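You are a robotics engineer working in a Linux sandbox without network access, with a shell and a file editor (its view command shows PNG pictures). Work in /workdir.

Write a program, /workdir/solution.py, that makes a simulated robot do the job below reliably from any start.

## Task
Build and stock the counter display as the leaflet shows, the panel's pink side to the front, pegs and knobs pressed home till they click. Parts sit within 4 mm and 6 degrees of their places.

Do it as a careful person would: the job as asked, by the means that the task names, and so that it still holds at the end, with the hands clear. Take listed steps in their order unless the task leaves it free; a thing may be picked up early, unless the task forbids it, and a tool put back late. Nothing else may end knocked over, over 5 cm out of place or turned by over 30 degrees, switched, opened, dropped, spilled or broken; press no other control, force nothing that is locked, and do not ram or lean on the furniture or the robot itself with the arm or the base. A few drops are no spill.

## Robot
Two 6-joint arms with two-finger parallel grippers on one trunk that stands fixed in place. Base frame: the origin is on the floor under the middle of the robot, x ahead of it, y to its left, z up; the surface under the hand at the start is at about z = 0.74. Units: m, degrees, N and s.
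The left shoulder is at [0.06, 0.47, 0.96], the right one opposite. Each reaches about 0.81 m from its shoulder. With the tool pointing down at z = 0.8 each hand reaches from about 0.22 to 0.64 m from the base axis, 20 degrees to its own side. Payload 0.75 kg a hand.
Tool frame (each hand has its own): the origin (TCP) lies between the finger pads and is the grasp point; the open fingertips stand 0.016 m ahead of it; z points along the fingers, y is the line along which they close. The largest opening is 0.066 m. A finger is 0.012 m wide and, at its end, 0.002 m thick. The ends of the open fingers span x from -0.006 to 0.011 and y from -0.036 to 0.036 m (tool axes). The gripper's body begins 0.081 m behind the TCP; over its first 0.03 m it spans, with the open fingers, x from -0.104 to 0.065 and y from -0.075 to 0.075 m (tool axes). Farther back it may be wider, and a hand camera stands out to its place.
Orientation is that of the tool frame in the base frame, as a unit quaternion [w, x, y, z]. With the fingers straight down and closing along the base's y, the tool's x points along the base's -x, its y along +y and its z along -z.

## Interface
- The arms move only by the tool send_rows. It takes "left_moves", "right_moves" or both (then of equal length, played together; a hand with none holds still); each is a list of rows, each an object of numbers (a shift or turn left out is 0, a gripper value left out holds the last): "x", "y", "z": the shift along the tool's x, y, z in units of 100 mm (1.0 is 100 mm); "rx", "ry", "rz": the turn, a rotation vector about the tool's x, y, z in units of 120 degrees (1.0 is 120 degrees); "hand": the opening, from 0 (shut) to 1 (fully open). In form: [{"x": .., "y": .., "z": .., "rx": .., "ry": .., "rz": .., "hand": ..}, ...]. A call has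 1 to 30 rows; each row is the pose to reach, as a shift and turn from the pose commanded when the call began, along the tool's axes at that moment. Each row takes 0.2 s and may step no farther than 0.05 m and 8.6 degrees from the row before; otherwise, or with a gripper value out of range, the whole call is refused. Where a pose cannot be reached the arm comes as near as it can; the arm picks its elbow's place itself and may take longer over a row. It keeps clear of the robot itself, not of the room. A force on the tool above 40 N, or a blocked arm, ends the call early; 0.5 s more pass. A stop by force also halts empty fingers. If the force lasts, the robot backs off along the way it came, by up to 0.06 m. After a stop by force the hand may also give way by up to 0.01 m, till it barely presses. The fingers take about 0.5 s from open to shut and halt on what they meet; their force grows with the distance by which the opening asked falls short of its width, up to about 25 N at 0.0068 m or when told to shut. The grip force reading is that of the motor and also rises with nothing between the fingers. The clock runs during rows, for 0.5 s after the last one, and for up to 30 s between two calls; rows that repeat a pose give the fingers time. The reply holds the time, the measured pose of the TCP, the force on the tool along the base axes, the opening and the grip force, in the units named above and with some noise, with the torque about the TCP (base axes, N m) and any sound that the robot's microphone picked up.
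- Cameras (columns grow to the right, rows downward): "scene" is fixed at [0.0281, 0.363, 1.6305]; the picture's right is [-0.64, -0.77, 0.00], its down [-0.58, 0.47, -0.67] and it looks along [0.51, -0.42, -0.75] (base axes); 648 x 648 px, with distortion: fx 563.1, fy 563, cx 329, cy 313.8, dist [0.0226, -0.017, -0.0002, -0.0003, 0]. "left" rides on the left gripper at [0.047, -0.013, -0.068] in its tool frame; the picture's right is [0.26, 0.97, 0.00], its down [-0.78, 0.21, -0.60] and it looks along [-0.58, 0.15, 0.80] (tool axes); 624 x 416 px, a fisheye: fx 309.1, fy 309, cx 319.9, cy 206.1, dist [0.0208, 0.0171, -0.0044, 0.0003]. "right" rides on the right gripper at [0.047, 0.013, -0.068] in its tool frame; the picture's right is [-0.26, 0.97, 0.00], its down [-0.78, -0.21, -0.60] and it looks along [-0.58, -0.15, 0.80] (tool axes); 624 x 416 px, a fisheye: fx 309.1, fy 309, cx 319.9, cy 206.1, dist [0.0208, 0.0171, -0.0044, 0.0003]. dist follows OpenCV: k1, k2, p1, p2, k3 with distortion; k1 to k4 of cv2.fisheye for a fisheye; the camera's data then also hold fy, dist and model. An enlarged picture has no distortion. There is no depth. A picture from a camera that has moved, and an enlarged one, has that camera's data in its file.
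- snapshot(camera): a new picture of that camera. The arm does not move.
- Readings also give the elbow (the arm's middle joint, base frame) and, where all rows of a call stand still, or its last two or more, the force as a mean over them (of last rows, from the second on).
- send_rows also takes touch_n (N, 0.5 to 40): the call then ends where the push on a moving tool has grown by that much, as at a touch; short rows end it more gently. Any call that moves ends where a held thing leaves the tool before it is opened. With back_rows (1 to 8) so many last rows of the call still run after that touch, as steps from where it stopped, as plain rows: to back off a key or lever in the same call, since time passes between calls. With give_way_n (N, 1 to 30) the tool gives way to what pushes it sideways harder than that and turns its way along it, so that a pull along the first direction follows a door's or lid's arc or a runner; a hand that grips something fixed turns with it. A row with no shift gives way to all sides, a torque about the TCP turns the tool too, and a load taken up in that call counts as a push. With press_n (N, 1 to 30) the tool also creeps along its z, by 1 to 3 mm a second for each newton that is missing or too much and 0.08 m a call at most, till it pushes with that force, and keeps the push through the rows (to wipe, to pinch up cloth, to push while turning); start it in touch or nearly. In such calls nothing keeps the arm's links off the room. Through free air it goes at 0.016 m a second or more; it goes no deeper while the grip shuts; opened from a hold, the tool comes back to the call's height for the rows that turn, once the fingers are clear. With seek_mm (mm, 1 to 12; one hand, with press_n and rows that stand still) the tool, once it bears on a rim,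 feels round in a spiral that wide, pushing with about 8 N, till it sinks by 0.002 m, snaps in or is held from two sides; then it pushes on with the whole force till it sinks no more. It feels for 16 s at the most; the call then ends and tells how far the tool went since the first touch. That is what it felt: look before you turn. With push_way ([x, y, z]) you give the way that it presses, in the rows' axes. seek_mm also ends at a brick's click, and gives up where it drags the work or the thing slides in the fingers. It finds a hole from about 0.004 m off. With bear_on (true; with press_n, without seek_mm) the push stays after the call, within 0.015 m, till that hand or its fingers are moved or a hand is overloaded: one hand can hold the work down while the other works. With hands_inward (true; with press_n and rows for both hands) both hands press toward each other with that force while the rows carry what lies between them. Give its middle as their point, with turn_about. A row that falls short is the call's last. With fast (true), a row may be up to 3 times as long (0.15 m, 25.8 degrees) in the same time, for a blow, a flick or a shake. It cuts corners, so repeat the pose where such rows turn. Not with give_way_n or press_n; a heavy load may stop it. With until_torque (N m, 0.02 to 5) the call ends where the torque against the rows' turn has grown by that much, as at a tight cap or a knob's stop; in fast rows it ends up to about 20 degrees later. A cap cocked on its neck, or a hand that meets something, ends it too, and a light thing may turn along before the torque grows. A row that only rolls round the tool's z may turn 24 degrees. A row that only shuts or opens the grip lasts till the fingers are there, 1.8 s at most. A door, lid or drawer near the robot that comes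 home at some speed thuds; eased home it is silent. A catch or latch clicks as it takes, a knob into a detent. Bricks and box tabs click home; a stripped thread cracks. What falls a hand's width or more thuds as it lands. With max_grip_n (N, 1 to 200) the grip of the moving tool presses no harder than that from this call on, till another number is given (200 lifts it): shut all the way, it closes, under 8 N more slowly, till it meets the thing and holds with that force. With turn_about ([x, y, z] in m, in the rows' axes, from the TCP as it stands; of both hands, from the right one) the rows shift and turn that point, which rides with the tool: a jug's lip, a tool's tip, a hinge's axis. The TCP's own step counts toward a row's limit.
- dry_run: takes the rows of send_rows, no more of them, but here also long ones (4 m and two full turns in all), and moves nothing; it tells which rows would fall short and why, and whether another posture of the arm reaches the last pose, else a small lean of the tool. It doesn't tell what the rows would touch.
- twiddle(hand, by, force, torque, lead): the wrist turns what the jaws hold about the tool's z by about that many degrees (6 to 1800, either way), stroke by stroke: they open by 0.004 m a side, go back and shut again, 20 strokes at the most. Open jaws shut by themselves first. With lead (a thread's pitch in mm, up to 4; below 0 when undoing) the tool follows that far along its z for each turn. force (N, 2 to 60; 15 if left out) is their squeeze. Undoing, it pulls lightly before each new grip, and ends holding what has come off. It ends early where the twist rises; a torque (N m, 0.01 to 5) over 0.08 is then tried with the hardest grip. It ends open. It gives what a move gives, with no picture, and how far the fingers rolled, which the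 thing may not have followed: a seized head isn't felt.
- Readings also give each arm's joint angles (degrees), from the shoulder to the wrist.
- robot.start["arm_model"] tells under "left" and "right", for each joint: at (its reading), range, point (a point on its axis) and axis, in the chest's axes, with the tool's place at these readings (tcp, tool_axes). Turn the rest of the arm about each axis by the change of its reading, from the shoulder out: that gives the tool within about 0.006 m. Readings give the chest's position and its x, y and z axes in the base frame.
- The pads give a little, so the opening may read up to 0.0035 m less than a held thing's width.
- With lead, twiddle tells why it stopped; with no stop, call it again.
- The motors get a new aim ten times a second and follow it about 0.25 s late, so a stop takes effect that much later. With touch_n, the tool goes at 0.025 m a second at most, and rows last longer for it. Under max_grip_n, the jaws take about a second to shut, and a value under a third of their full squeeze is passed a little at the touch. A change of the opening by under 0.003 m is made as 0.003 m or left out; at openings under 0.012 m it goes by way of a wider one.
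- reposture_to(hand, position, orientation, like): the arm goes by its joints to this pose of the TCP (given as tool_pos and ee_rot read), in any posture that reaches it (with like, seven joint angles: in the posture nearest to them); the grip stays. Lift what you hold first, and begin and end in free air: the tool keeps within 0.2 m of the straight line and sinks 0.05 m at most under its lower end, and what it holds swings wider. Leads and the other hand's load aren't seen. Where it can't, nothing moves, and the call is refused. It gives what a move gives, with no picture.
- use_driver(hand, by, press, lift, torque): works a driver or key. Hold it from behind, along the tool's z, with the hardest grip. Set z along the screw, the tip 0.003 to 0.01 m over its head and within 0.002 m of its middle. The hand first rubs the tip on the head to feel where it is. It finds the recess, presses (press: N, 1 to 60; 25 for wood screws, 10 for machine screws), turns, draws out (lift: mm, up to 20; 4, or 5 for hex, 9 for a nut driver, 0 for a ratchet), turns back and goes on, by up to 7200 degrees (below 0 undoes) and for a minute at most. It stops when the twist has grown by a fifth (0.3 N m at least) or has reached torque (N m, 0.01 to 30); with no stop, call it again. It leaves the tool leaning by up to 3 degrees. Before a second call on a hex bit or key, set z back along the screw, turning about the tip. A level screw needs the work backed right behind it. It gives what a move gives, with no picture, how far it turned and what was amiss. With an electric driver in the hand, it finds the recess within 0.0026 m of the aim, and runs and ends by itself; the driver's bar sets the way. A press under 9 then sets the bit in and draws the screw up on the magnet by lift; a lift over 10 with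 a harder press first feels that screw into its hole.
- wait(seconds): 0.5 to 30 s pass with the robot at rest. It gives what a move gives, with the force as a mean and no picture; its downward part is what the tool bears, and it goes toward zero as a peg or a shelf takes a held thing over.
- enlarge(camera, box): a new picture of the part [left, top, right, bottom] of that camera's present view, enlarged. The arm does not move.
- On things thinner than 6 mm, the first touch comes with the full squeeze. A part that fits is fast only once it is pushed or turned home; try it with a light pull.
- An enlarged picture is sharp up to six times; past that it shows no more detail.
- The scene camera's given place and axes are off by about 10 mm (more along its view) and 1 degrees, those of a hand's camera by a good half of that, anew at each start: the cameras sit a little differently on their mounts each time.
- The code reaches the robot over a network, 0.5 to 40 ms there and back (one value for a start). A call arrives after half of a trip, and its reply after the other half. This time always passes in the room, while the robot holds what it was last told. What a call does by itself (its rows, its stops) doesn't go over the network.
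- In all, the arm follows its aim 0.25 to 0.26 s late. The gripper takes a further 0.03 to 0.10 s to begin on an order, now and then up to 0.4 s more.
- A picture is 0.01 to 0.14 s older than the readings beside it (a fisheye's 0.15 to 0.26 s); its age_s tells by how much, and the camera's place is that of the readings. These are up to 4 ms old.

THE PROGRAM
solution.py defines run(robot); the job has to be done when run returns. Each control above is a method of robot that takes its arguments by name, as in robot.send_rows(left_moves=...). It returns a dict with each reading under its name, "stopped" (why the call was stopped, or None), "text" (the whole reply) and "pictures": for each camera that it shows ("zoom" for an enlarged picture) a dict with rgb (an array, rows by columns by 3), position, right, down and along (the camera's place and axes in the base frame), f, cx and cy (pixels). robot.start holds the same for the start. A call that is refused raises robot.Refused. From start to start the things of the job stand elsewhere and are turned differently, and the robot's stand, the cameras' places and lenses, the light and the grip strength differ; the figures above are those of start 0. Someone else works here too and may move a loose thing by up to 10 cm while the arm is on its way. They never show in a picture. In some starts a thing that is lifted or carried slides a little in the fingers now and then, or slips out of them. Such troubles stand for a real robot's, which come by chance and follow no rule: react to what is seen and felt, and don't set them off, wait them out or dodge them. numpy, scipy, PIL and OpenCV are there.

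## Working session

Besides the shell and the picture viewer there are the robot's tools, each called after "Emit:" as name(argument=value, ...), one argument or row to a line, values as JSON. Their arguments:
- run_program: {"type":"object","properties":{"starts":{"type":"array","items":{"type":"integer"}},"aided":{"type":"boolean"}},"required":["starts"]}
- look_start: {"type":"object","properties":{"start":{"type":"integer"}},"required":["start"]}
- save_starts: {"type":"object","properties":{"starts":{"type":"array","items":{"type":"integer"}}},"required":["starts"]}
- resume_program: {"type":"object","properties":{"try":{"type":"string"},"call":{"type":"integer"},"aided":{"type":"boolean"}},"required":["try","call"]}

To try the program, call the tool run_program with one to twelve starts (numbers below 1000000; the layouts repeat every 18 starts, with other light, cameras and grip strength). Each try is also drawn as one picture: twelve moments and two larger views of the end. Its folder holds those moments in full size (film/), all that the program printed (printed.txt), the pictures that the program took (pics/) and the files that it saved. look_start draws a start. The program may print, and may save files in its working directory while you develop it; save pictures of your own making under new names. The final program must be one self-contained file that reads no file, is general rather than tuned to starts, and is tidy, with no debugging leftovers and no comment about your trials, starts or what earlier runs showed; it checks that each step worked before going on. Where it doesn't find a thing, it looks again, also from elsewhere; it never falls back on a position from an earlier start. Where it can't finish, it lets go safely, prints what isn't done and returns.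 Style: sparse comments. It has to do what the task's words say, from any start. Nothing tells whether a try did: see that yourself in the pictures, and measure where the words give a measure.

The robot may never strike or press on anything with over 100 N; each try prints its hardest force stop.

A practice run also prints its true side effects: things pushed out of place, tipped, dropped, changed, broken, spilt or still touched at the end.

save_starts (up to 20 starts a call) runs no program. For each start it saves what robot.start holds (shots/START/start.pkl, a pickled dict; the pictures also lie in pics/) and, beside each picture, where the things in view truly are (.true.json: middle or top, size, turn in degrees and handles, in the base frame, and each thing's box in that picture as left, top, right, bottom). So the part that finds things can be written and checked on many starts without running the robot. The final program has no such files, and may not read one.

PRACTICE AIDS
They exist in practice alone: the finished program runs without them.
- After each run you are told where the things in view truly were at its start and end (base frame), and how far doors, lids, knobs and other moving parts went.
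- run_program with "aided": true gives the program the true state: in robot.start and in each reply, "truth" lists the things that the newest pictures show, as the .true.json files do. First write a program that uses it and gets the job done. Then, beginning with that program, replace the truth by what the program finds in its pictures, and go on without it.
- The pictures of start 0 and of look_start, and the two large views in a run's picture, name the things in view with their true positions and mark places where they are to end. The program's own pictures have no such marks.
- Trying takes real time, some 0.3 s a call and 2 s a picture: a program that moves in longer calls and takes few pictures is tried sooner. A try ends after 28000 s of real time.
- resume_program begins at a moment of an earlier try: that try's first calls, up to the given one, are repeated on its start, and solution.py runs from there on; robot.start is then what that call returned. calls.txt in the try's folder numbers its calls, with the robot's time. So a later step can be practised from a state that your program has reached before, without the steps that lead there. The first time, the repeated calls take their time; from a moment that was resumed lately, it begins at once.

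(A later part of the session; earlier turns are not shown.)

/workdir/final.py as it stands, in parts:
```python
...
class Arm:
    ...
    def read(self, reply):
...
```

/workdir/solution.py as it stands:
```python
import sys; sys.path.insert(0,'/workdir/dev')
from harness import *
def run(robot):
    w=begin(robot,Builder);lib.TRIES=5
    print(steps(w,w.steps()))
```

```bash
cd /workdir; cat dev/harness.py dev/mk.py; cat st; ./py mk.py /workdir/final.py; python3 -m pyflakes final.py 2>&1 | head
```

```text
from lib import *
import lib,os,traceback
from log import Logged
def fmt(v,k=1): return '['+' '.join('%.*f'%(k,x) for x in np.ravel(v))+']'
def twist(t): return fmt(t[:3]/MM)+fmt(t[3:]/DEG)
lib.fmt=fmt;lib.twist=twist
def dev(cls):
    class Dev(cls):
        quiet=False
        def identify(s,*a,**k):
            s.quiet=True
            try: return cls.identify(s,*a,**k)
            finally: s.quiet=False
        def tell_ends(s,bodies,*a):
            old=s.review;S=[]
            def review(b,*a): r=old(b,*a);S.append(r);return r
            s.review=review;before=bodies[0].pose
            try: cls.tell_ends(s,bodies,*a)
            finally: del s.review
            s.robot.note('ends',bodies[0].name,fmt(np.mean(np.reshape(S,(2,-1,2)),1),2),twist(offset(before,bodies[0].pose)))
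        def survey(s):
            s.kept=[]
            try: return cls.survey(s)
            finally:
                if not os.path.exists('sv.pkl'): pickle.dump((s.robot.start,[None,None]+s.kept),open('sv.pkl','wb'))
                s.kept=None
        def picture(s,camera,*a):
            p=cls.picture(s,camera,*a)
            if getattr(s,'kept',None) is not None and len(s.kept)<10: s.kept.append((camera.name,p,Shot(None,None,s.arms).stance))
            return p
        def find_all(s,shots):
            cls.find_all(s,shots)
            if any(b.lost for b in s.things): s.robot.note('missing:',[b.name for b in s.things if b.lost])
        def send(s,arm,commands,hand=None,**o):
            import inspect
            q0,c0=arm.joints,arm.refine(arm.joints,arm.command);r=cls.send(s,arm,commands,hand,**o)
            with open('moves.pkl','ab') as f: pickle.dump((s.robot.n+s.robot.before,arm.side,[x.function for x in inspect.stack(0)[1:4]],q0,c0,np.array(commands),arm.joints,arm.weight(arm.joints),r,arm.load and arm.load.name,arm.drift,arm.stick),f)
            return r
        def study(s,shot,body,least=.5):
            if s.quiet: return cls.study(s,shot,body,least)
            before=inv(shot.camera.pose)@body.pose;got=[];old=lib.match
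            def spy(*a):
                r=old(*a);got.append(r);return r
            lib.match=spy
            try: r=cls.study(s,shot,body,least)
            finally: lib.match=old
            n=s.robot.n+s.robot.before;os.makedirs('ov',exist_ok=True)
            if not hasattr(shot,'im'): shot.im=(np.clip(shot.view.rgb,0,1)[...,::-1]**.8*255).astype(np.uint8).copy();shot.name='ov/%04d_%03d_%s.jpg'%(n,len(os.listdir('ov')),shot.camera.name[0])
            if got and got[0]:
                sg=got[0][5];k=shot.view.focal[0]/sg.view.focal[0]
                for u,g in zip((sg.pixels+.5)*k-.5,sg.good):
                    cv2.circle(shot.im,(int(round(u[0])),int(round(u[1]))),1,(0,255,0) if g>.4 else (0,0,255),-1)
                s.robot.note('   see',shot.name[3:-4],body.name,'%.2f %d'%r,twist(got[0][4]))
            else: s.robot.note('   see',shot.name[3:-4],body.name,'out of sight')
            cv2.imwrite(shot.name,shot.im,[cv2.IMWRITE_JPEG_QUALITY,92]);return r
    return Dev
def checkpoint(job,name):
    r=job.robot;job.robot=None;c=job.__class__;job.__class__=Finder
    for k,v in job.lenses.items():
        v.rgb=v.hsv=v.likeness=v.colour=None
    with open(name+'.pkl','wb') as f: pickle.dump((job,r.n+r.before),f)
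    job.robot=r;job.__class__=c;r.note('CHECKPOINT',name,r.n+r.before)
def reshape(job):
    fresh={'base':base_shape,'panel':panel_shape,'header':header_shape,'post':post_shape,'peg':peg_shape,'knob':knob_shape if job.knobs[0].parent else ball_shape}
    for b in job.things:
        kind=b.name.split()[-1]
        ball=b.shape.roughness>.0007
        b.shape=(BALL if ball else knob_shape()) if kind=='knob' else fresh[kind]() if kind in fresh else (card_shape if kind=='card' else tub_shape)(b.name.split()[0]);b.beads=b.shape.beads()
    for b in job.things+job.fixtures: b.kind=b.name.split()[-1]
    job.base_brought=job.base_brought or job.base_placed(1.3)
    for b in job.things:
        if not hasattr(b,'origin'): b.origin,b.lost=b.pose,False
    for a in job.arms:
        a.palm=palm_beads(a.sign)
        for k,v in (('stick',np.zeros(6)),('way_out',None),('opening',.04),('held_width',a.width)):
            if not hasattr(a,k): setattr(a,k,v)
    for b in job.fixtures: b.shape.shiny=False
    for b,n in zip(job.fixtures,('sheet rack','post rack','card rack','peg rack','knob rack')):
        if b.name=='rack': b.name=n
        if b.name=='peg rack': b.shape=rack_shape(84,13,12)
    if job.panel.parent is None and job.panel.position[0]>.7 and abs(job.panel.pose[0,2]+.03)>.03:
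        h=job.header.pose;job.panel.put(standing(*apply(h,(0,.053,0))[:2],h[2,3]-.05,bearing(h[:3,0]))@turn(2*DEG*X)@pose(.132*Z),level(1,.3,.5,.5),job.header);job.panel.attach(None)
    if hasattr(job,'prepare'): job.prepare()
def begin(robot,cls,resume=None):
    robot=Logged(robot);lib.print=robot.note;cls=dev(cls)
    if resume is None: return cls(robot)
    job,n=pickle.load(open('/workdir/runs/'+resume+'.pkl','rb'));job.__class__=cls;job.robot=robot;robot.before=n;robot.n=0
    reshape(job);return job
def where(job,bodies=None):
    print(' '.join('%s%s'%(b.name[:5],np.round(b.position,3).tolist()) for b in bodies or job.things).replace(', ',','))
def gather(job,arm,target,dirs,radii,bodies,out,near=.11,far=.2):
    for d in dirs:
        d=unit(d)
        try: job.travel(arm,job.vantage(arm,[target],lambda ways:8*ways@d,near,far,skip=bodies),hand=OPENING)
        except Trouble as e: print(e);continue
        for r in radii:
            p=job.picture(arm.camera,None if r is None else target,r)
            out.append((p,job.gains[arm.side],[inv(arm.camera.pose)@b.pose for b in bodies],arm.camera.pose))
    return out

def which(robot,names):
    """the checkpoint whose joints are those of this start"""
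    def far(n):
        job=pickle.load(open('/workdir/runs/'+n+'.pkl','rb'))[0]
        return sum(abs(np.delete(robot.start[a.side+'_joint angles'],2)*DEG*a.mirror-a.joints).sum() for a in job.arms)
    return min(names,key=far)
def steps(job,todo):
    for name,f,*a in todo:
        name=name.replace(' ','');job.robot.note('STEP',name,'t=%s'%job.robot.last.get('t'),time.strftime('%H:%M:%S'))
        try: job.persist(f,*a)
        except Exception:
            job.robot.note(traceback.format_exc());print('FAILED',name,traceback.format_exc().splitlines()[-1]);return False
        checkpoint(job,name)
    return True
def remaining(job,after):
    todo=job.steps();return todo[[t[0].replace(' ','') for t in todo].index(after.split('/')[-1])+1:]
def peeking(w):
    def tr(name):
        p=w.robot.snapshot(camera='scene');return str([[v for k,v in t.items() if k in('centre','yaw','tilt','foot_top_z')] for t in p.get('truth',[]) if name in t['name']])
    w.__class__.peek=lambda s,name:tr(name)
"""concatenates src into the self-contained program"""
import glob,re,sys
s=''.join(open(f).read() for f in sorted(glob.glob('/workdir/src/*.py')))
def cut(pattern,n=None):
    global s
    s,k=re.subn(pattern,'',s)
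    assert k and (n is None or k==n),(pattern,k)
cut(r'    def report\(self.*\n.*\n\n',1)
cut(r' *print\("(  >|LEG|GRASP).*\n')
cut(r' *self\.report\(.*\n')
cut(r' *self\.index = keep\n',1)
cut(r' *sight\.good = good\n',1)
assert s.count('good.sum(), twist, sight')==1
s=s.replace('good.sum(), twist, sight','good.sum()')
compile(s,'solution.py','exec')
assert not re.search(r'\bfmt\(|\btwist\(|peek|report',s)
open(sys.argv[1],'w').write(s)
print(len(s.splitlines()),'lines',len(s),'chars; longest',max(map(len,s.splitlines())))
#!/bin/bash
# st run : troubles per start
cd /workdir; for d in runs/$1*; do echo "== $d $(tail -1 $d/printed.txt | cut -c1-150) | $(grep STEP $d/log.txt | tail -1) calls $(grep -c '^#' $d/log.txt)"; grep -v "^#\|^  \|^GRASP\|^LEG\|^CHECK\|^Traceback\|^$" $d/log.txt | awk '/^STEP/{s=$2;next}{print "   " s ": " $0}' | cut -c1-140; grep "stopped\|REFUSED\|slip\|thud\|left the\|leaves" $d/log.txt | sed 's/send_rows //; s/_moves//; s/(the readings.*//' | cut -c1-210 | head -${2:-5}; done
2756 lines 140911 chars; longest 136
python3.13: No module named pyflakes
```

```bash
cd /workdir; cat > dev/lint.py <<'E'
import ast,sys,builtins,numpy as np,cv2,itertools,functools,contextlib
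from scipy.spatial.transform import Rotation
src=open(sys.argv[1]).read();t=ast.parse(src)
defined=set()
for n in ast.walk(t):
    if isinstance(n,(ast.FunctionDef,ast.ClassDef)): defined.add(n.name)
    if isinstance(n,ast.Attribute) and isinstance(n.ctx,ast.Store): defined.add(n.attr)
    if isinstance(n,ast.ClassDef):
        for b in n.body:
            if isinstance(b,ast.Assign):
                for x in ast.walk(b):
                    if isinstance(x,ast.Name) and isinstance(x.ctx,ast.Store): defined.add(x.id)
lib=set()
for m in (np,np.ndarray,np.linalg,cv2,itertools,functools,contextlib,Rotation,list,dict,str,set,np.random.default_rng(),np.random,cv2.fisheye,tuple): lib|=set(dir(m))
print('unknown attrs',sorted({(n.attr,n.lineno) for n in ast.walk(t) if isinstance(n,ast.Attribute) and n.attr not in defined|lib}))
loads={n.attr for n in ast.walk(t) if isinstance(n,ast.Attribute) and isinstance(n.ctx,ast.Load)}|{n.id for n in ast.walk(t) if isinstance(n,ast.Name) and isinstance(n.ctx,ast.Load)}
print('never read',sorted(d for d in defined if d not in loads and not d.startswith('__')))
glob=set(dir(builtins))
for b in t.body:
    if isinstance(b,(ast.FunctionDef,ast.ClassDef)): glob.add(b.name)
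    elif isinstance(b,(ast.Import,ast.ImportFrom)): glob|={(a.asname or a.name).split('.')[0] for a in b.names}
    else: glob|={x.id for x in ast.walk(b) if isinstance(x,ast.Name) and isinstance(x.ctx,ast.Store)}
print('unused globals',sorted(g for g in glob-set(dir(builtins)) if g not in loads))
def funcs(body):
    for b in body:
        if isinstance(b,ast.FunctionDef): yield b
        elif isinstance(b,ast.ClassDef): yield from funcs(b.body)
for f in funcs(t.body):
    st={x.id for x in ast.walk(f) if isinstance(x,ast.Name) and isinstance(x.ctx,ast.Store)}
    args={a.arg for x in ast.walk(f) if isinstance(x,ast.arguments) for a in x.args+x.kwonlyargs+[y for y in (x.vararg,x.kwarg) if y]}
    inner={x.name for x in ast.walk(f) if isinstance(x,ast.FunctionDef)}|{x.name for x in ast.walk(f) if isinstance(x,ast.ExceptHandler)}
    ld={x.id for x in ast.walk(f) if isinstance(x,ast.Name) and isinstance(x.ctx,ast.Load)}
    if u:=ld-st-args-inner-glob: print(f.name,'undefined',u)
    if u:=(st|args)-ld-{'_','self'}: print(f.name,'unused',u)
print('long',[i+1 for i,l in enumerate(src.splitlines()) if len(l)>124])
E
./py lint.py /workdir/final.py; cat src/*.py > /tmp/all.py; ./py lint.py /tmp/all.py | head -3; for d in runs/069_*; do k=${d##*start}; cp $d/sv.pkl data/sv_$k.pkl; done; ./st 069 3 | grep -v "^==" | head -30
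```

```text
unknown attrs [('Refused', 1067), ('Refused', 2727), ('Refused', 2734), ('Refused', 2740), ('enlarge', 1216), ('equations', 160), ('reposture_to', 1065), ('send_rows', 1032), ('snapshot', 1216), ('start', 919), ('start', 1198), ('stop', 645)]
never read ['rays', 'run']
unused globals ['run']
gaps unused {'y'}
set_aside unused {'places'}
lay_down unused {'places'}
long [219, 393, 1004, 1005, 1050, 1644, 1653, 1931, 2010, 2012, 2017, 2202, 2308, 2608, 2646]
unknown attrs [('Refused', 1069), ('Refused', 2750), ('Refused', 2757), ('Refused', 2763), ('enlarge', 1218), ('equations', 160), ('reposture_to', 1067), ('send_rows', 1034), ('snapshot', 1218), ('start', 921), ('start', 1200), ('stop', 647)]
never read ['rays', 'run']
unused globals ['run']
   findingtheparts: ends peg [403.36 0.85 27.46 0.07] [3.7 0.8 0.2][-0.9 2.7 -0.0]
   findingtheparts: ends post [350.91 0.77 256.14 0.63] [0.5 1.3 -0.5][-0.7 -0.5 0.7]
   placingthebase: AttributeError: 'Arm' object has no attribute 'force'
   findingtheparts: ends peg [336.69 0.73 271.60 0.65] [-1.6 0.1 2.6][0.2 3.9 0.0]
   findingtheparts: ends post [177.73 0.72 174.00 0.37] [0.4 -0.3 -0.6][-0.6 -0.4 0.5]
   placingthebase: AttributeError: 'Arm' object has no attribute 'force'
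   findingtheparts: ends peg [296.79 0.86 116.98 0.31] [1.4 0.1 1.4][0.5 -0.7 -0.0]
   findingtheparts: ends post [273.60 0.75 205.96 0.36] [1.0 0.2 -0.1][0.6 0.4 0.1]
   placingthebase: the base is not where it was
   placingthebase: AttributeError: 'Arm' object has no attribute 'force'
   findingtheparts: ends peg [408.98 0.84 218.29 0.47] [2.6 -0.2 0.8][-1.6 1.4 -0.0]
   findingtheparts: ends post [488.60 0.88 289.64 0.71] [0.5 0.3 0.6][-0.9 -0.2 1.3]
   placingthebase: AttributeError: 'Arm' object has no attribute 'force'
   findingtheparts: ends peg [402.91 0.88 117.22 0.34] [0.7 0.3 -1.1][0.3 0.2 -0.0]
   findingtheparts: ends post [442.87 0.82 277.04 0.70] [0.5 -0.8 -0.2][-0.1 -0.2 -0.4]
   placingthebase: AttributeError: 'Arm' object has no attribute 'force'
   findingtheparts: ends peg [360.99 0.88 104.30 0.22] [1.3 -0.1 -0.5][-1.7 1.8 0.0]
   findingtheparts: ends post [381.16 0.86 190.25 0.42] [1.2 -0.5 -0.4][-0.1 -0.1 0.1]
   placingthebase: AttributeError: 'Arm' object has no attribute 'force'
   findingtheparts: ends peg [366.92 0.86 108.05 0.29] [4.6 0.7 -1.8][-0.3 3.2 0.0]
   findingtheparts: ends post [508.71 0.90 348.43 0.83] [0.3 -0.4 -0.7][-0.0 -0.2 0.9]
   placingthebase: AttributeError: 'Arm' object has no attribute 'force'
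   findingtheparts: ends peg [426.19 0.91 164.18 0.41] [0.3 -0.1 0.0][-1.2 2.0 -0.0]
   findingtheparts: ends post [451.44 0.87 292.78 0.77] [-0.6 0.4 -0.6][0.0 0.1 0.5]
   placingthebase: AttributeError: 'Arm' object has no attribute 'force'
   findingtheparts: ends peg [359.50 0.84 60.33 0.14] [1.4 0.2 0.9][-1.6 2.0 0.0]
   findingtheparts: ends post [443.14 0.88 314.14 0.79] [1.0 -0.1 0.3][-0.6 -0.5 0.5]
   placingthebase: AttributeError: 'Arm' object has no attribute 'force'
   findingtheparts: ends peg [397.36 0.92 247.05 0.68] [1.9 0.0 2.3][-0.7 1.1 0.0]
   findingtheparts: ends post [494.16 0.92 304.89 0.77] [0.2 1.4 -0.2][-0.1 -0.3 0.4]
```

Emit:
run_program(
  starts=[61,51,52,53,54,56,57,59,60,62,64,66],
)

```text
start 61: the program ran to its end; ended at 1624 s after 933 calls; force stops 1, the hardest at 40 N; side effects: none; picture: runs/070_start61/film.png
truly, at the start (base frame, m): display base middle [0.593, -0.125, 0.757], turned -93.0 degrees; grooved post middle [0.555, 0.28, 0.854], turned -180.0 degrees; grooved post middle [0.555, 0.21, 0.854], turned -180.0 degrees; pink peg panel middle [0.746, 0.2, 0.81], turned -90.0 degrees; header sign middle [0.695, 0.2, 0.769], turned -90.0 degrees; red hair tie card middle [0.625, -0.442, 0.784], turned -90.0 degrees; yellow hair tie card middle [0.565, -0.358, 0.784], turned -90.0 degrees; blue hair tie card middle [0.625, -0.358, 0.784], turned -90.0 degrees; purple hair tie card middle [0.565, -0.442, 0.784], turned -90.0 degrees; black elastics tub middle [0.414, -0.186, 0.761], turned -135.0 degrees; orange elastics tub middle [0.426, -0.077, 0.761], turned 47.0 degrees; green elastics tub middle [0.57, 0.105, 0.761], turned 68.0 degrees; pink post knob middle [0.457, 0.251, 0.76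], turned -91.0 degrees; pink post knob middle [0.457, 0.197, 0.76], turned -93.0 degrees; display peg middle [0.466, -0.331, 0.761], turned -90.0 degrees; display peg middle [0.466, -0.377, 0.761], turned -90.0 degrees
truly, at the end (base frame, m): display base middle [0.336, 0.005, 0.757], turned -88.0 degrees; grooved post middle [0.379, 0.149, 0.858], turned -88.0 degrees; grooved post middle [0.388, -0.136, 0.859], turned 92.0 degrees; pink peg panel middle [0.384, 0.008, 0.84], turned -88.0 degrees; header sign middle [0.383, 0.006, 0.931], turned -89.0 degrees; red hair tie card middle [0.354, 0.101, 0.858], turned -86.0 degrees; yellow hair tie card middle [0.356, 0.038, 0.858], turned -87.0 degrees; blue hair tie card middle [0.357, -0.023, 0.857], turned -87.0 degrees; purple hair tie card middle [0.359, -0.086, 0.858], turned -87.0 degrees; black elastics tub middle [0.295, 0.079, 0.783], turned 77.0 degrees; orange elastics tub middle [0.295, 0.005, 0.783], turned 98.0 degrees; green elastics tub middle [0.299, -0.073, 0.783], turned -100.0 degrees; pink post knob middle [0.379, 0.152, 0.973], turned 138.0 degrees; pink post knob middle [0.387, -0.139, 0.973], turned -52.0 degrees; display peg middle [0.356, 0.1, 0.888], turned -88.0 degrees; display peg middle [0.358, 0.038, 0.888], turned -88.0 degrees
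True

start 51: the program ran to its end; ended at 1631 s after 975 calls; force stops 1, the hardest at 40 N; side effects: none; picture: runs/070_start51/film.png
truly, at the start (base frame, m): display base middle [0.585, -0.077, 0.757], turned -89.0 degrees; grooved post middle [0.555, 0.28, 0.854], turned -180.0 degrees; grooved post middle [0.555, 0.21, 0.854], turned -180.0 degrees; pink peg panel middle [0.746, 0.2, 0.81], turned -90.0 degrees; header sign middle [0.695, 0.2, 0.769], turned -90.0 degrees; red hair tie card middle [0.625, -0.442, 0.784], turned -90.0 degrees; yellow hair tie card middle [0.565, -0.358, 0.784], turned -90.0 degrees; blue hair tie card middle [0.625, -0.358, 0.784], turned -90.0 degrees; purple hair tie card middle [0.565, -0.442, 0.784], turned -90.0 degrees; black elastics tub middle [0.37, 0.037, 0.761], turned -49.0 degrees; orange elastics tub middle [0.366, -0.358, 0.761], turned 14.0 degrees; green elastics tub middle [0.373, -0.049, 0.761], turned 169.0 degrees; pink post knob middle [0.45, 0.326, 0.752], turned 81.0 degrees; pink post knob middle [0.443, 0.246, 0.76], turned -62.0 degrees; display peg middle [0.466, -0.331, 0.761], turned -90.0 degrees; display peg middle [0.466, -0.377, 0.761], turned -90.0 degrees
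truly, at the end (base frame, m): display base middle [0.326, 0.012, 0.757], turned -91.0 degrees; grooved post middle [0.375, 0.153, 0.858], turned -91.0 degrees; grooved post middle [0.372, -0.131, 0.859], turned 89.0 degrees; pink peg panel middle [0.374, 0.013, 0.84], turned -91.0 degrees; header sign middle [0.373, 0.011, 0.931], turned -91.0 degrees; red hair tie card middle [0.35, 0.106, 0.857], turned -89.0 degrees; yellow hair tie card middle [0.347, 0.044, 0.858], turned -89.0 degrees; blue hair tie card middle [0.348, -0.018, 0.857], turned -91.0 degrees; purple hair tie card middle [0.346, -0.08, 0.858], turned -90.0 degrees; black elastics tub middle [0.287, 0.087, 0.783], turned -160.0 degrees; orange elastics tub middle [0.285, 0.012, 0.783], turned 64.0 degrees; green elastics tub middle [0.284, -0.063, 0.783], turned -61.0 degrees; pink post knob middle [0.375, 0.156, 0.973], turned 47.0 degrees; pink post knob middle [0.372, -0.134, 0.973], turned -42.0 degrees; display peg middle [0.35, 0.106, 0.887], turned -89.0 degrees; display peg middle [0.349, 0.044, 0.888], turned -90.0 degrees
True

start 52: the program ran to its end; ended at 373 s after 165 calls; force stops 0; side effects: none; picture: runs/070_start52/film.png
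truly, at the start (base frame, m): display base middle [0.557, -0.015, 0.757], turned -89.0 degrees; grooved post middle [0.555, 0.33, 0.854], turned -180.0 degrees; grooved post middle [0.555, 0.26, 0.854], turned -180.0 degrees; pink peg panel middle [0.746, 0.25, 0.81], turned -90.0 degrees; header sign middle [0.695, 0.25, 0.769], turned -90.0 degrees; red hair tie card middle [0.625, -0.392, 0.784], turned -90.0 degrees; yellow hair tie card middle [0.565, -0.308, 0.784], turned -90.0 degrees; blue hair tie card middle [0.625, -0.308, 0.784], turned -90.0 degrees; purple hair tie card middle [0.565, -0.392, 0.784], turned -90.0 degrees; black elastics tub middle [0.428, 0.07, 0.761], turned -54.0 degrees; orange elastics tub middle [0.351, 0.0, 0.761], turned 4.0 degrees; green elastics tub middle [0.345, -0.297, 0.761], turned -43.0 degrees; pink post knob middle [0.446, 0.381, 0.752], turned -178.0 degrees; pink post knob middle [0.456, 0.18, 0.752], turned -132.0 degrees; display peg middle [0.466, -0.281, 0.761], turned -90.0 degrees; display peg middle [0.466, -0.327, 0.761], turned -90.0 degrees
truly, at the end (base frame, m): display base middle [0.336, 0.015, 0.757], turned -87.0 degrees; grooved post middle [0.555, 0.33, 0.854], turned -180.0 degrees; grooved post middle [0.555, 0.26, 0.854], turned -180.0 degrees; pink peg panel middle [0.746, 0.25, 0.81], turned -90.0 degrees; header sign middle [0.695, 0.25, 0.769], turned -90.0 degrees; red hair tie card middle [0.625, -0.392, 0.784], turned -90.0 degrees; yellow hair tie card middle [0.565, -0.308, 0.784], turned -90.0 degrees; blue hair tie card middle [0.625, -0.308, 0.784], turned -90.0 degrees; purple hair tie card middle [0.565, -0.392, 0.784], turned -90.0 degrees; black elastics tub middle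 [0.376, 0.283, 0.761], turned 169.0 degrees; orange elastics tub middle [0.278, -0.236, 0.761], turned 88.0 degrees; green elastics tub middle [0.345, -0.297, 0.761], turned -43.0 degrees; pink post knob middle [0.297, 0.263, 0.752], turned -144.0 degrees; display peg middle [0.466, -0.281, 0.761], turned -90.0 degrees; display peg middle [0.466, -0.327, 0.761], turned -90.0 degrees; display peg middle [0.466, -0.373, 0.761], turned -90.0 degrees
FAILED rightpost lib.Trouble: given up after 5 tries
False

start 53: the program ran to its end; ended at 563 s after 255 calls; force stops 1, the hardest at 40 N; side effects: none; picture: runs/070_start53/film.png
truly, at the start (base frame, m): display base middle [0.581, -0.085, 0.757], turned -90.0 degrees; grooved post middle [0.555, 0.28, 0.854], turned -180.0 degrees; grooved post middle [0.555, 0.21, 0.854], turned -180.0 degrees; pink peg panel middle [0.746, 0.2, 0.81], turned -90.0 degrees; header sign middle [0.695, 0.2, 0.769], turned -90.0 degrees; red hair tie card middle [0.625, -0.442, 0.784], turned -90.0 degrees; yellow hair tie card middle [0.565, -0.358, 0.784], turned -90.0 degrees; blue hair tie card middle [0.625, -0.358, 0.784], turned -90.0 degrees; purple hair tie card middle [0.565, -0.442, 0.784], turned -90.0 degrees; black elastics tub middle [0.723, -0.232, 0.761], turned -128.0 degrees; orange elastics tub middle [0.36, -0.067, 0.761], turned -84.0 degrees; green elastics tub middle [0.376, 0.312, 0.761], turned 134.0 degrees; pink post knob middle [0.46, 0.248, 0.76], turned -90.0 degrees; pink post knob middle [0.444, 0.077, 0.752], turned 52.0 degrees; display peg middle [0.466, -0.331, 0.761], turned -90.0 degrees; display peg middle [0.466, -0.377, 0.761], turned -90.0 degrees
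truly, at the end (base frame, m): display base middle [0.342, 0.008, 0.757], turned -90.0 degrees; grooved post middle [0.46, 0.356, 0.751], turned -30.0 degrees; grooved post middle [0.391, -0.134, 0.858], turned 90.0 degrees; pink peg panel middle [0.746, 0.2, 0.81], turned -90.0 degrees; header sign middle [0.695, 0.2, 0.769], turned -90.0 degrees; red hair tie card middle [0.625, -0.442, 0.784], turned -90.0 degrees; yellow hair tie card middle [0.565, -0.358, 0.784], turned -90.0 degrees; blue hair tie card middle [0.625, -0.358, 0.784], turned -90.0 degrees; purple hair tie card middle [0.565, -0.442, 0.784], turned -90.0 degrees; black elastics tub middle [0.723, -0.232, 0.761], turned -128.0 degrees; orange elastics tub middle [0.28, -0.282, 0.761], turned 83.0 degrees; green elastics tub middle [0.376, 0.312, 0.761], turned 134.0 degrees; pink post knob middle [0.46, 0.248, 0.76], turned -90.0 degrees; pink post knob middle [0.3, 0.257, 0.752], turned -111.0 degrees; display peg middle [0.466, -0.331, 0.761], turned -90.0 degrees; display peg middle [0.466, -0.377, 0.761], turned -90.0 degrees
FAILED leftpost lib.Trouble: given up after 5 tries
False

start 54: the program ran to its end; ended at 1324 s after 780 calls; force stops 8, the hardest at 40 N; side effects: none; picture: runs/070_start54/film.png
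truly, at the start (base frame, m): display base middle [0.605, -0.134, 0.757], turned -91.0 degrees; grooved post middle [0.555, 0.28, 0.854], turned -180.0 degrees; grooved post middle [0.555, 0.21, 0.854], turned -180.0 degrees; pink peg panel middle [0.746, 0.2, 0.81], turned -90.0 degrees; header sign middle [0.695, 0.2, 0.769], turned -90.0 degrees; red hair tie card middle [0.625, -0.442, 0.784], turned -90.0 degrees; yellow hair tie card middle [0.565, -0.358, 0.784], turned -90.0 degrees; blue hair tie card middle [0.625, -0.358, 0.784], turned -90.0 degrees; purple hair tie card middle [0.565, -0.442, 0.784], turned -90.0 degrees; black elastics tub middle [0.466, 0.053, 0.761], turned 86.0 degrees; orange elastics tub middle [0.322, -0.303, 0.761], turned 94.0 degrees; green elastics tub middle [0.43, -0.168, 0.761], turned 79.0 degrees; pink post knob middle [0.505, 0.294, 0.752], turned -87.0 degrees; pink post knob middle [0.532, 0.142, 0.754], turned 82.0 degrees; display peg middle [0.466, -0.331, 0.761], turned -90.0 degrees; display peg middle [0.466, -0.377, 0.761], turned -90.0 degrees
truly, at the end (base frame, m): display base middle [0.338, 0.015, 0.757], turned -89.0 degrees; grooved post middle [0.382, 0.159, 0.859], turned -89.0 degrees; grooved post middle [0.389, -0.127, 0.859], turned 91.0 degrees; pink peg panel middle [0.385, 0.018, 0.84], turned -89.0 degrees; header sign middle [0.385, 0.013, 0.931], turned -89.0 degrees; red hair tie card middle [0.356, 0.111, 0.856], turned -86.0 degrees; yellow hair tie card middle [0.355, 0.049, 0.857], turned -88.0 degrees; blue hair tie card middle [0.356, -0.014, 0.857], turned -91.0 degrees; purple hair tie card middle [0.361, -0.076, 0.857], turned -88.0 degrees; black elastics tub middle [0.373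, 0.266, 0.761], turned -70.0 degrees; orange elastics tub middle [0.322, -0.303, 0.761], turned 94.0 degrees; green elastics tub middle [0.261, -0.374, 0.761], turned -95.0 degrees; pink post knob middle [0.507, 0.294, 0.752], turned -96.0 degrees; pink post knob middle [0.449, 0.349, 0.752], turned -59.0 degrees; display peg middle [0.358, 0.111, 0.886], turned -86.0 degrees; display peg middle [0.36, 0.048, 0.888], turned -88.0 degrees
FAILED leftknob lib.Trouble: given up after 5 tries
False

start 56: the program ran to its end; ended at 1733 s after 1010 calls; force stops 0; side effects: none; picture: runs/070_start56/film.png
truly, at the start (base frame, m): display base middle [0.587, -0.096, 0.757], turned 92.0 degrees; grooved post middle [0.555, 0.28, 0.854], turned -180.0 degrees; grooved post middle [0.555, 0.21, 0.854], turned -180.0 degrees; pink peg panel middle [0.746, 0.2, 0.81], turned -90.0 degrees; header sign middle [0.695, 0.2, 0.769], turned -90.0 degrees; red hair tie card middle [0.625, -0.442, 0.784], turned -90.0 degrees; yellow hair tie card middle [0.565, -0.358, 0.784], turned -90.0 degrees; blue hair tie card middle [0.625, -0.358, 0.784], turned -90.0 degrees; purple hair tie card middle [0.565, -0.442, 0.784], turned -90.0 degrees; black elastics tub middle [0.367, -0.21, 0.761], turned 113.0 degrees; orange elastics tub middle [0.333, -0.005, 0.761], turned -173.0 degrees; green elastics tub middle [0.455, 0.006, 0.761], turned -105.0 degrees; pink post knob middle [0.461, 0.35, 0.752], turned -140.0 degrees; pink post knob middle [0.457, 0.2, 0.76], turned -107.0 degrees; display peg middle [0.466, -0.331, 0.761], turned -90.0 degrees; display peg middle [0.466, -0.377, 0.761], turned -90.0 degrees
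truly, at the end (base frame, m): display base middle [0.344, 0.005, 0.757], turned -88.0 degrees; grooved post middle [0.386, 0.15, 0.858], turned -88.0 degrees; grooved post middle [0.398, -0.135, 0.858], turned 93.0 degrees; pink peg panel middle [0.392, 0.007, 0.84], turned -88.0 degrees; header sign middle [0.392, 0.007, 0.931], turned -88.0 degrees; red hair tie card middle [0.36, 0.099, 0.858], turned -87.0 degrees; yellow hair tie card middle [0.362, 0.038, 0.857], turned -87.0 degrees; blue hair tie card middle [0.367, -0.026, 0.857], turned -87.0 degrees; purple hair tie card middle [0.369, -0.087, 0.857], turned -87.0 degrees; black elastics tub middle [0.301, 0.079, 0.783], turned 63.0 degrees; orange elastics tub middle [0.304, 0.002, 0.783], turned -139.0 degrees; green elastics tub middle [0.308, -0.072, 0.783], turned 28.0 degrees; pink post knob middle [0.386, 0.153, 0.973], turned -167.0 degrees; pink post knob middle [0.398, -0.138, 0.973], turned -129.0 degrees; display peg middle [0.363, 0.099, 0.888], turned -87.0 degrees; display peg middle [0.365, 0.038, 0.887], turned -89.0 degrees
True

start 57: the program ran to its end; ended at 679 s after 349 calls; force stops 0; side effects: none; picture: runs/070_start57/film.png
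truly, at the start (base frame, m): display base middle [0.566, -0.106, 0.757], turned -87.0 degrees; grooved post middle [0.555, 0.28, 0.854], turned -180.0 degrees; grooved post middle [0.555, 0.21, 0.854], turned -180.0 degrees; pink peg panel middle [0.746, 0.2, 0.81], turned -90.0 degrees; header sign middle [0.695, 0.2, 0.769], turned -90.0 degrees; red hair tie card middle [0.625, -0.442, 0.784], turned -90.0 degrees; yellow hair tie card middle [0.565, -0.358, 0.784], turned -90.0 degrees; blue hair tie card middle [0.625, -0.358, 0.784], turned -90.0 degrees; purple hair tie card middle [0.565, -0.442, 0.784], turned -90.0 degrees; black elastics tub middle [0.41, -0.153, 0.761], turned 78.0 degrees; orange elastics tub middle [0.589, 0.129, 0.761], turned -105.0 degrees; green elastics tub middle [0.328, -0.154, 0.761], turned -139.0 degrees; pink post knob middle [0.46, 0.248, 0.76], turned -90.0 degrees; pink post knob middle [0.361, 0.002, 0.752], turned 44.0 degrees; display peg middle [0.466, -0.331, 0.761], turned -90.0 degrees; display peg middle [0.466, -0.377, 0.761], turned -90.0 degrees
truly, at the end (base frame, m): display base middle [0.344, 0.012, 0.757], turned -87.0 degrees; grooved post middle [0.556, 0.28, 0.854], turned 179.0 degrees; grooved post middle [0.399, -0.128, 0.858], turned 93.0 degrees; pink peg panel middle [0.746, 0.2, 0.81], turned -90.0 degrees; header sign middle [0.695, 0.2, 0.769], turned -90.0 degrees; red hair tie card middle [0.625, -0.442, 0.784], turned -90.0 degrees; yellow hair tie card middle [0.565, -0.358, 0.784], turned -90.0 degrees; blue hair tie card middle [0.625, -0.358, 0.784], turned -90.0 degrees; purple hair tie card middle [0.565, -0.442, 0.784], turned -90.0 degrees; black elastics tub middle [0.285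, -0.28, 0.761], turned -101.0 degrees; orange elastics tub middle [0.383, 0.258, 0.761], turned 83.0 degrees; green elastics tub middle [0.367, -0.32, 0.761], turned -43.0 degrees; pink post knob middle [0.46, 0.248, 0.76], turned -90.0 degrees; pink post knob middle [0.285, -0.38, 0.752], turned 157.0 degrees; display peg middle [0.466, -0.331, 0.761], turned -90.0 degrees; display peg middle [0.466, -0.377, 0.761], turned -90.0 degrees
FAILED leftpost lib.Trouble: given up after 5 tries
False

start 59: the program ran to its end; ended at 1815 s after 1037 calls; force stops 2, the hardest at 40 N; side effects: none; picture: runs/070_start59/film.png
truly, at the start (base frame, m): display base middle [0.585, -0.051, 0.757], turned -91.0 degrees; grooved post middle [0.555, 0.28, 0.854], turned -180.0 degrees; grooved post middle [0.555, 0.21, 0.854], turned -180.0 degrees; pink peg panel middle [0.746, 0.2, 0.81], turned -90.0 degrees; header sign middle [0.695, 0.2, 0.769], turned -90.0 degrees; red hair tie card middle [0.625, -0.442, 0.784], turned -90.0 degrees; yellow hair tie card middle [0.565, -0.358, 0.784], turned -90.0 degrees; blue hair tie card middle [0.625, -0.358, 0.784], turned -90.0 degrees; purple hair tie card middle [0.565, -0.442, 0.784], turned -90.0 degrees; black elastics tub middle [0.337, 0.014, 0.761], turned 135.0 degrees; orange elastics tub middle [0.682, -0.354, 0.761], turned 120.0 degrees; green elastics tub middle [0.339, 0.194, 0.761], turned 75.0 degrees; pink post knob middle [0.444, 0.238, 0.76], turned 45.0 degrees; pink post knob middle [0.416, 0.014, 0.752], turned 173.0 degrees; display peg middle [0.466, -0.331, 0.761], turned -90.0 degrees; display peg middle [0.466, -0.377, 0.761], turned -90.0 degrees
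truly, at the end (base frame, m): display base middle [0.334, 0.01, 0.757], turned -89.0 degrees; grooved post middle [0.38, 0.153, 0.858], turned -89.0 degrees; grooved post middle [0.383, -0.132, 0.859], turned 91.0 degrees; pink peg panel middle [0.381, 0.012, 0.84], turned -89.0 degrees; header sign middle [0.381, 0.011, 0.931], turned -90.0 degrees; red hair tie card middle [0.354, 0.105, 0.857], turned -89.0 degrees; yellow hair tie card middle [0.353, 0.043, 0.858], turned -89.0 degrees; blue hair tie card middle [0.355, -0.02, 0.857], turned -88.0 degrees; purple hair tie card middle [0.356, -0.081, 0.857], turned -88.0 degrees; black elastics tub middle [0.292, 0.085, 0.783], turned 127.0 degrees; orange elastics tub middle [0.294, 0.009, 0.783], turned 152.0 degrees; green elastics tub middle [0.293, -0.066, 0.783], turned -155.0 degrees; pink post knob middle [0.38, 0.156, 0.973], turned 35.0 degrees; pink post knob middle [0.383, -0.135, 0.973], turned 39.0 degrees; display peg middle [0.355, 0.105, 0.887], turned -89.0 degrees; display peg middle [0.356, 0.043, 0.888], turned -89.0 degrees
True

start 60: the program ran to its end; ended at 1662 s after 964 calls; force stops 7, the hardest at 40 N; side effects: none; picture: runs/070_start60/film.png
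truly, at the start (base frame, m): display base middle [0.577, -0.071, 0.757], turned 90.0 degrees; grooved post middle [0.555, 0.28, 0.854], turned -180.0 degrees; grooved post middle [0.555, 0.21, 0.854], turned -180.0 degrees; pink peg panel middle [0.746, 0.2, 0.81], turned -90.0 degrees; header sign middle [0.695, 0.2, 0.769], turned -90.0 degrees; red hair tie card middle [0.625, -0.442, 0.784], turned -90.0 degrees; yellow hair tie card middle [0.565, -0.358, 0.784], turned -90.0 degrees; blue hair tie card middle [0.625, -0.358, 0.784], turned -90.0 degrees; purple hair tie card middle [0.565, -0.442, 0.784], turned -90.0 degrees; black elastics tub middle [0.393, 0.206, 0.761], turned 9.0 degrees; orange elastics tub middle [0.376, -0.051, 0.761], turned 50.0 degrees; green elastics tub middle [0.393, 0.124, 0.761], turned -21.0 degrees; pink post knob middle [0.46, 0.248, 0.76], turned -90.0 degrees; pink post knob middle [0.427, 0.019, 0.752], turned 119.0 degrees; display peg middle [0.466, -0.331, 0.761], turned -90.0 degrees; display peg middle [0.466, -0.377, 0.761], turned -90.0 degrees
truly, at the end (base frame, m): display base middle [0.346, 0.014, 0.757], turned -91.0 degrees; grooved post middle [0.396, 0.155, 0.859], turned -91.0 degrees; grooved post middle [0.392, -0.129, 0.858], turned 89.0 degrees; pink peg panel middle [0.394, 0.014, 0.84], turned -91.0 degrees; header sign middle [0.394, 0.014, 0.931], turned -91.0 degrees; red hair tie card middle [0.367, 0.108, 0.857], turned -91.0 degrees; yellow hair tie card middle [0.367, 0.046, 0.856], turned -90.0 degrees; blue hair tie card middle [0.368, -0.017, 0.857], turned -92.0 degrees; purple hair tie card middle [0.366, -0.078, 0.858], turned -91.0 degrees; black elastics tub middle [0.307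, 0.09, 0.783], turned 117.0 degrees; orange elastics tub middle [0.305, 0.014, 0.783], turned -80.0 degrees; green elastics tub middle [0.306, -0.061, 0.783], turned 28.0 degrees; pink post knob middle [0.396, 0.158, 0.973], turned -102.0 degrees; pink post knob middle [0.392, -0.132, 0.973], turned -53.0 degrees; display peg middle [0.37, 0.108, 0.887], turned -90.0 degrees; display peg middle [0.369, 0.046, 0.887], turned -88.0 degrees
True

start 62: the program ran to its end; ended at 1721 s after 1019 calls; force stops 6, the hardest at 40 N; side effects: none; picture: runs/070_start62/film.png
truly, at the start (base frame, m): display base middle [0.581, -0.136, 0.757], turned -88.0 degrees; grooved post middle [0.555, 0.28, 0.854], turned -180.0 degrees; grooved post middle [0.555, 0.21, 0.854], turned -180.0 degrees; pink peg panel middle [0.746, 0.2, 0.81], turned -90.0 degrees; header sign middle [0.695, 0.2, 0.769], turned -90.0 degrees; red hair tie card middle [0.625, -0.442, 0.784], turned -90.0 degrees; yellow hair tie card middle [0.565, -0.358, 0.784], turned -90.0 degrees; blue hair tie card middle [0.625, -0.358, 0.784], turned -90.0 degrees; purple hair tie card middle [0.565, -0.442, 0.784], turned -90.0 degrees; black elastics tub middle [0.612, 0.084, 0.761], turned -1.0 degrees; orange elastics tub middle [0.452, -0.024, 0.761], turned -113.0 degrees; green elastics tub middle [0.398, 0.326, 0.761], turned -108.0 degrees; pink post knob middle [0.45, 0.242, 0.76], turned -169.0 degrees; pink post knob middle [0.455, 0.185, 0.76], turned -163.0 degrees; display peg middle [0.466, -0.331, 0.761], turned -90.0 degrees; display peg middle [0.466, -0.377, 0.761], turned -90.0 degrees
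truly, at the end (base frame, m): display base middle [0.337, 0.016, 0.757], turned -86.0 degrees; grooved post middle [0.374, 0.161, 0.859], turned -85.0 degrees; grooved post middle [0.396, -0.122, 0.858], turned 94.0 degrees; pink peg panel middle [0.385, 0.021, 0.84], turned -85.0 degrees; header sign middle [0.384, 0.021, 0.931], turned -85.0 degrees; red hair tie card middle [0.349, 0.112, 0.857], turned -83.0 degrees; yellow hair tie card middle [0.355, 0.05, 0.858], turned -84.0 degrees; blue hair tie card middle [0.36, -0.013, 0.857], turned -83.0 degrees; purple hair tie card middle [0.366, -0.073, 0.856], turned -84.0 degrees; black elastics tub middle [0.292, 0.088, 0.783], turned 47.0 degrees; orange elastics tub middle [0.297, 0.013, 0.783], turned -15.0 degrees; green elastics tub middle [0.303, -0.062, 0.783], turned -155.0 degrees; pink post knob middle [0.373, 0.164, 0.973], turned 86.0 degrees; pink post knob middle [0.396, -0.125, 0.973], turned -130.0 degrees; display peg middle [0.352, 0.112, 0.887], turned -85.0 degrees; display peg middle [0.357, 0.05, 0.888], turned -85.0 degrees
True

start 64: the program ran to its end; ended at 2043 s after 1304 calls; force stops 4, the hardest at 40 N; side effects: none; picture: runs/070_start64/film.png
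truly, at the start (base frame, m): display base middle [0.531, -0.116, 0.757], turned 85.0 degrees; grooved post middle [0.555, 0.28, 0.854], turned -180.0 degrees; grooved post middle [0.555, 0.21, 0.854], turned -180.0 degrees; pink peg panel middle [0.746, 0.2, 0.81], turned -90.0 degrees; header sign middle [0.695, 0.2, 0.769], turned -90.0 degrees; red hair tie card middle [0.625, -0.442, 0.784], turned -90.0 degrees; yellow hair tie card middle [0.565, -0.358, 0.784], turned -90.0 degrees; blue hair tie card middle [0.625, -0.358, 0.784], turned -90.0 degrees; purple hair tie card middle [0.565, -0.442, 0.784], turned -90.0 degrees; black elastics tub middle [0.36, -0.265, 0.761], turned -139.0 degrees; orange elastics tub middle [0.381, -0.408, 0.761], turned 151.0 degrees; green elastics tub middle [0.398, 0.005, 0.761], turned 162.0 degrees; pink post knob middle [0.46, 0.248, 0.76], turned -90.0 degrees; pink post knob middle [0.327, 0.016, 0.752], turned -31.0 degrees; display peg middle [0.466, -0.331, 0.761], turned -90.0 degrees; display peg middle [0.466, -0.377, 0.761], turned -90.0 degrees
truly, at the end (base frame, m): display base middle [0.345, 0.016, 0.757], turned -85.0 degrees; grooved post middle [0.381, 0.162, 0.858], turned -86.0 degrees; grooved post middle [0.404, -0.121, 0.858], turned 95.0 degrees; pink peg panel middle [0.393, 0.019, 0.84], turned -85.0 degrees; header sign middle [0.392, 0.021, 0.931], turned -85.0 degrees; red hair tie card middle [0.356, 0.11, 0.856], turned -80.0 degrees; yellow hair tie card middle [0.363, 0.049, 0.857], turned -84.0 degrees; blue hair tie card middle [0.368, -0.014, 0.857], turned -85.0 degrees; purple hair tie card middle [0.373, -0.076, 0.858], turned -84.0 degrees; black elastics tub middle [0.299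, 0.089, 0.783], turned -164.0 degrees; orange elastics tub middle [0.305, 0.014, 0.783], turned -155.0 degrees; green elastics tub middle [0.31, -0.062, 0.783], turned 114.0 degrees; pink post knob middle [0.381, 0.165, 0.973], turned -77.0 degrees; pink post knob middle [0.404, -0.124, 0.973], turned -47.0 degrees; display peg middle [0.359, 0.109, 0.886], turned -81.0 degrees; display peg middle [0.365, 0.048, 0.888], turned -85.0 degrees
True

start 66: the program ran to its end; ended at 1901 s after 1094 calls; force stops 3, the hardest at 40 N; side effects: none; picture: runs/070_start66/film.png
truly, at the start (base frame, m): display base middle [0.605, -0.123, 0.757], turned -84.0 degrees; grooved post middle [0.555, 0.28, 0.854], turned -180.0 degrees; grooved post middle [0.555, 0.21, 0.854], turned -180.0 degrees; pink peg panel middle [0.746, 0.2, 0.81], turned -90.0 degrees; header sign middle [0.695, 0.2, 0.769], turned -90.0 degrees; red hair tie card middle [0.625, -0.442, 0.784], turned -90.0 degrees; yellow hair tie card middle [0.565, -0.358, 0.784], turned -90.0 degrees; blue hair tie card middle [0.625, -0.358, 0.784], turned -90.0 degrees; purple hair tie card middle [0.565, -0.442, 0.784], turned -90.0 degrees; black elastics tub middle [0.421, -0.162, 0.761], turned 88.0 degrees; orange elastics tub middle [0.455, -0.254, 0.761], turned -89.0 degrees; green elastics tub middle [0.296, -0.088, 0.761], turned -178.0 degrees; pink post knob middle [0.348, 0.212, 0.752], turned 81.0 degrees; pink post knob middle [0.459, 0.197, 0.76], turned -94.0 degrees; display peg middle [0.466, -0.331, 0.761], turned -90.0 degrees; display peg middle [0.466, -0.377, 0.761], turned -90.0 degrees
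truly, at the end (base frame, m): display base middle [0.343, 0.009, 0.757], turned -88.0 degrees; grooved post middle [0.386, 0.153, 0.859], turned -88.0 degrees; grooved post middle [0.395, -0.132, 0.858], turned 92.0 degrees; pink peg panel middle [0.391, 0.011, 0.84], turned -88.0 degrees; header sign middle [0.391, 0.009, 0.931], turned -88.0 degrees; red hair tie card middle [0.362, 0.103, 0.857], turned -86.0 degrees; yellow hair tie card middle [0.364, 0.041, 0.857], turned -87.0 degrees; blue hair tie card middle [0.366, -0.02, 0.857], turned -87.0 degrees; purple hair tie card middle [0.367, -0.082, 0.857], turned -88.0 degrees; black elastics tub middle [0.301, 0.084, 0.783], turned -58.0 degrees; orange elastics tub middle [0.304, 0.009, 0.783], turned 144.0 degrees; green elastics tub middle [0.305, -0.066, 0.783], turned 153.0 degrees; pink post knob middle [0.386, 0.156, 0.973], turned -75.0 degrees; pink post knob middle [0.395, -0.135, 0.973], turned 117.0 degrees; display peg middle [0.362, 0.104, 0.887], turned -87.0 degrees; display peg middle [0.365, 0.042, 0.888], turned -88.0 degrees
True
```

```bash
cd /workdir; for k in 52 53 54 57; do ./st 070_start$k 10 | grep -v "findingtheparts: ends"; done
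```

```text
== runs/070_start52 False | STEP rightpost t=373.2 04:47:53 calls 165
   rightpost: no way to hold the post
   rightpost: no way to hold the post
   rightpost: no way to hold the post
   rightpost: no way to hold the post
   rightpost: no way to hold the post
   rightpost: lib.Trouble: given up after 5 tries
== runs/070_start53 False | STEP leftpost t=452.5 04:48:15 calls 255
   rightpost: the post did not come up
   leftpost: the post does not go home
   leftpost: no way to set the post down
   leftpost: no way to set the post down
   leftpost: no way to hold the post
   leftpost: no way to hold the post
   leftpost: lib.Trouble: given up after 5 tries
#108 {'right': 7} [0.2738, 0.0245, 0.7776] F[-1.1, 2.1, 0.9] w0.0133 g33.1 stops so far: 1, the hardest at 40 N stopped in row 7 (right hand): the force on the tool passed its limit at 40 N 
== runs/070_start54 False | STEP leftknob t=1324.3 05:04:41 calls 780
   leftknob: no way to move the knob
   leftknob: no way to move the knob
   leftknob: no way to move the knob
   leftknob: no way to move the knob
   leftknob: no way to move the knob
   leftknob: lib.Trouble: given up after 5 tries
#263 {'left': 1} [0.7304, 0.1952, 0.8778] F[-8.9, 2.1, -1.0] w0.0098 g32.9 stops so far: 1, the hardest at 40 N stopped in row 1 (left hand): the force on the tool passed its limit at 40 N 
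#264 {'left': 2} [0.7284, 0.1958, 0.8786] F[-5.8, 2.4, 0.8] w0.0095 g33.0 stops so far: 2, the hardest at 40 N stopped in row 2 (left hand): the force on the tool passed its limit at 40 N 
#265 {'left': 2} [0.7248, 0.1972, 0.8777] F[-13.2, 4.5, -1.4] w0.0088 g33.0 stops so far: 3, the hardest at 40 N stopped in row 2 (left hand): the force on the tool passed its limit at 40 N 
#266 {'left': 2} [0.7252, 0.1968, 0.8787] F[-8.7, 2.8, 0.5] w0.0091 g33.7 stops so far: 4, the hardest at 40 N stopped in row 2 (left hand): the force on the tool passed its limit at 40 N 
#267 {'left': 2} [0.7249, 0.1973, 0.8794] F[-2.4, 1.3, 0.0] w0.0091 g33.0 stops so far: 5, the hardest at 40 N stopped in row 2 (left hand): the force on the tool passed its limit at 40 N 
#268 {'left': 2} [0.7239, 0.197, 0.8806] F[-6.3, 2.1, 1.1] w0.0088 g32.9 stops so far: 6, the hardest at 40 N stopped in row 2 (left hand): the force on the tool passed its limit at 40 N 
#271 {'left': 1} [0.721, 0.1979, 0.882] F[-7.6, 3.6, 1.1] w0.0084 g32.6 stops so far: 7, the hardest at 40 N stopped in row 1 (left hand): the force on the tool passed its limit at 40 N 
#731 {'left': 1} [0.6856, 0.2236, 0.786] F[-0.1, 0.8, 2.7] w0.007 g33.2 stops so far: 8, the hardest at 40 N stopped in row 1 (left hand): the force on the tool passed its limit at 40 N 
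== runs/070_start57 False | STEP leftpost t=520.4 04:49:26 calls 349
   leftpost: the post did not come up
   leftpost: the post did not come up
   leftpost: the post did not come up
   leftpost: the post did not come up
   leftpost: the post did not come up
   leftpost: lib.Trouble: given up after 5 tries
```

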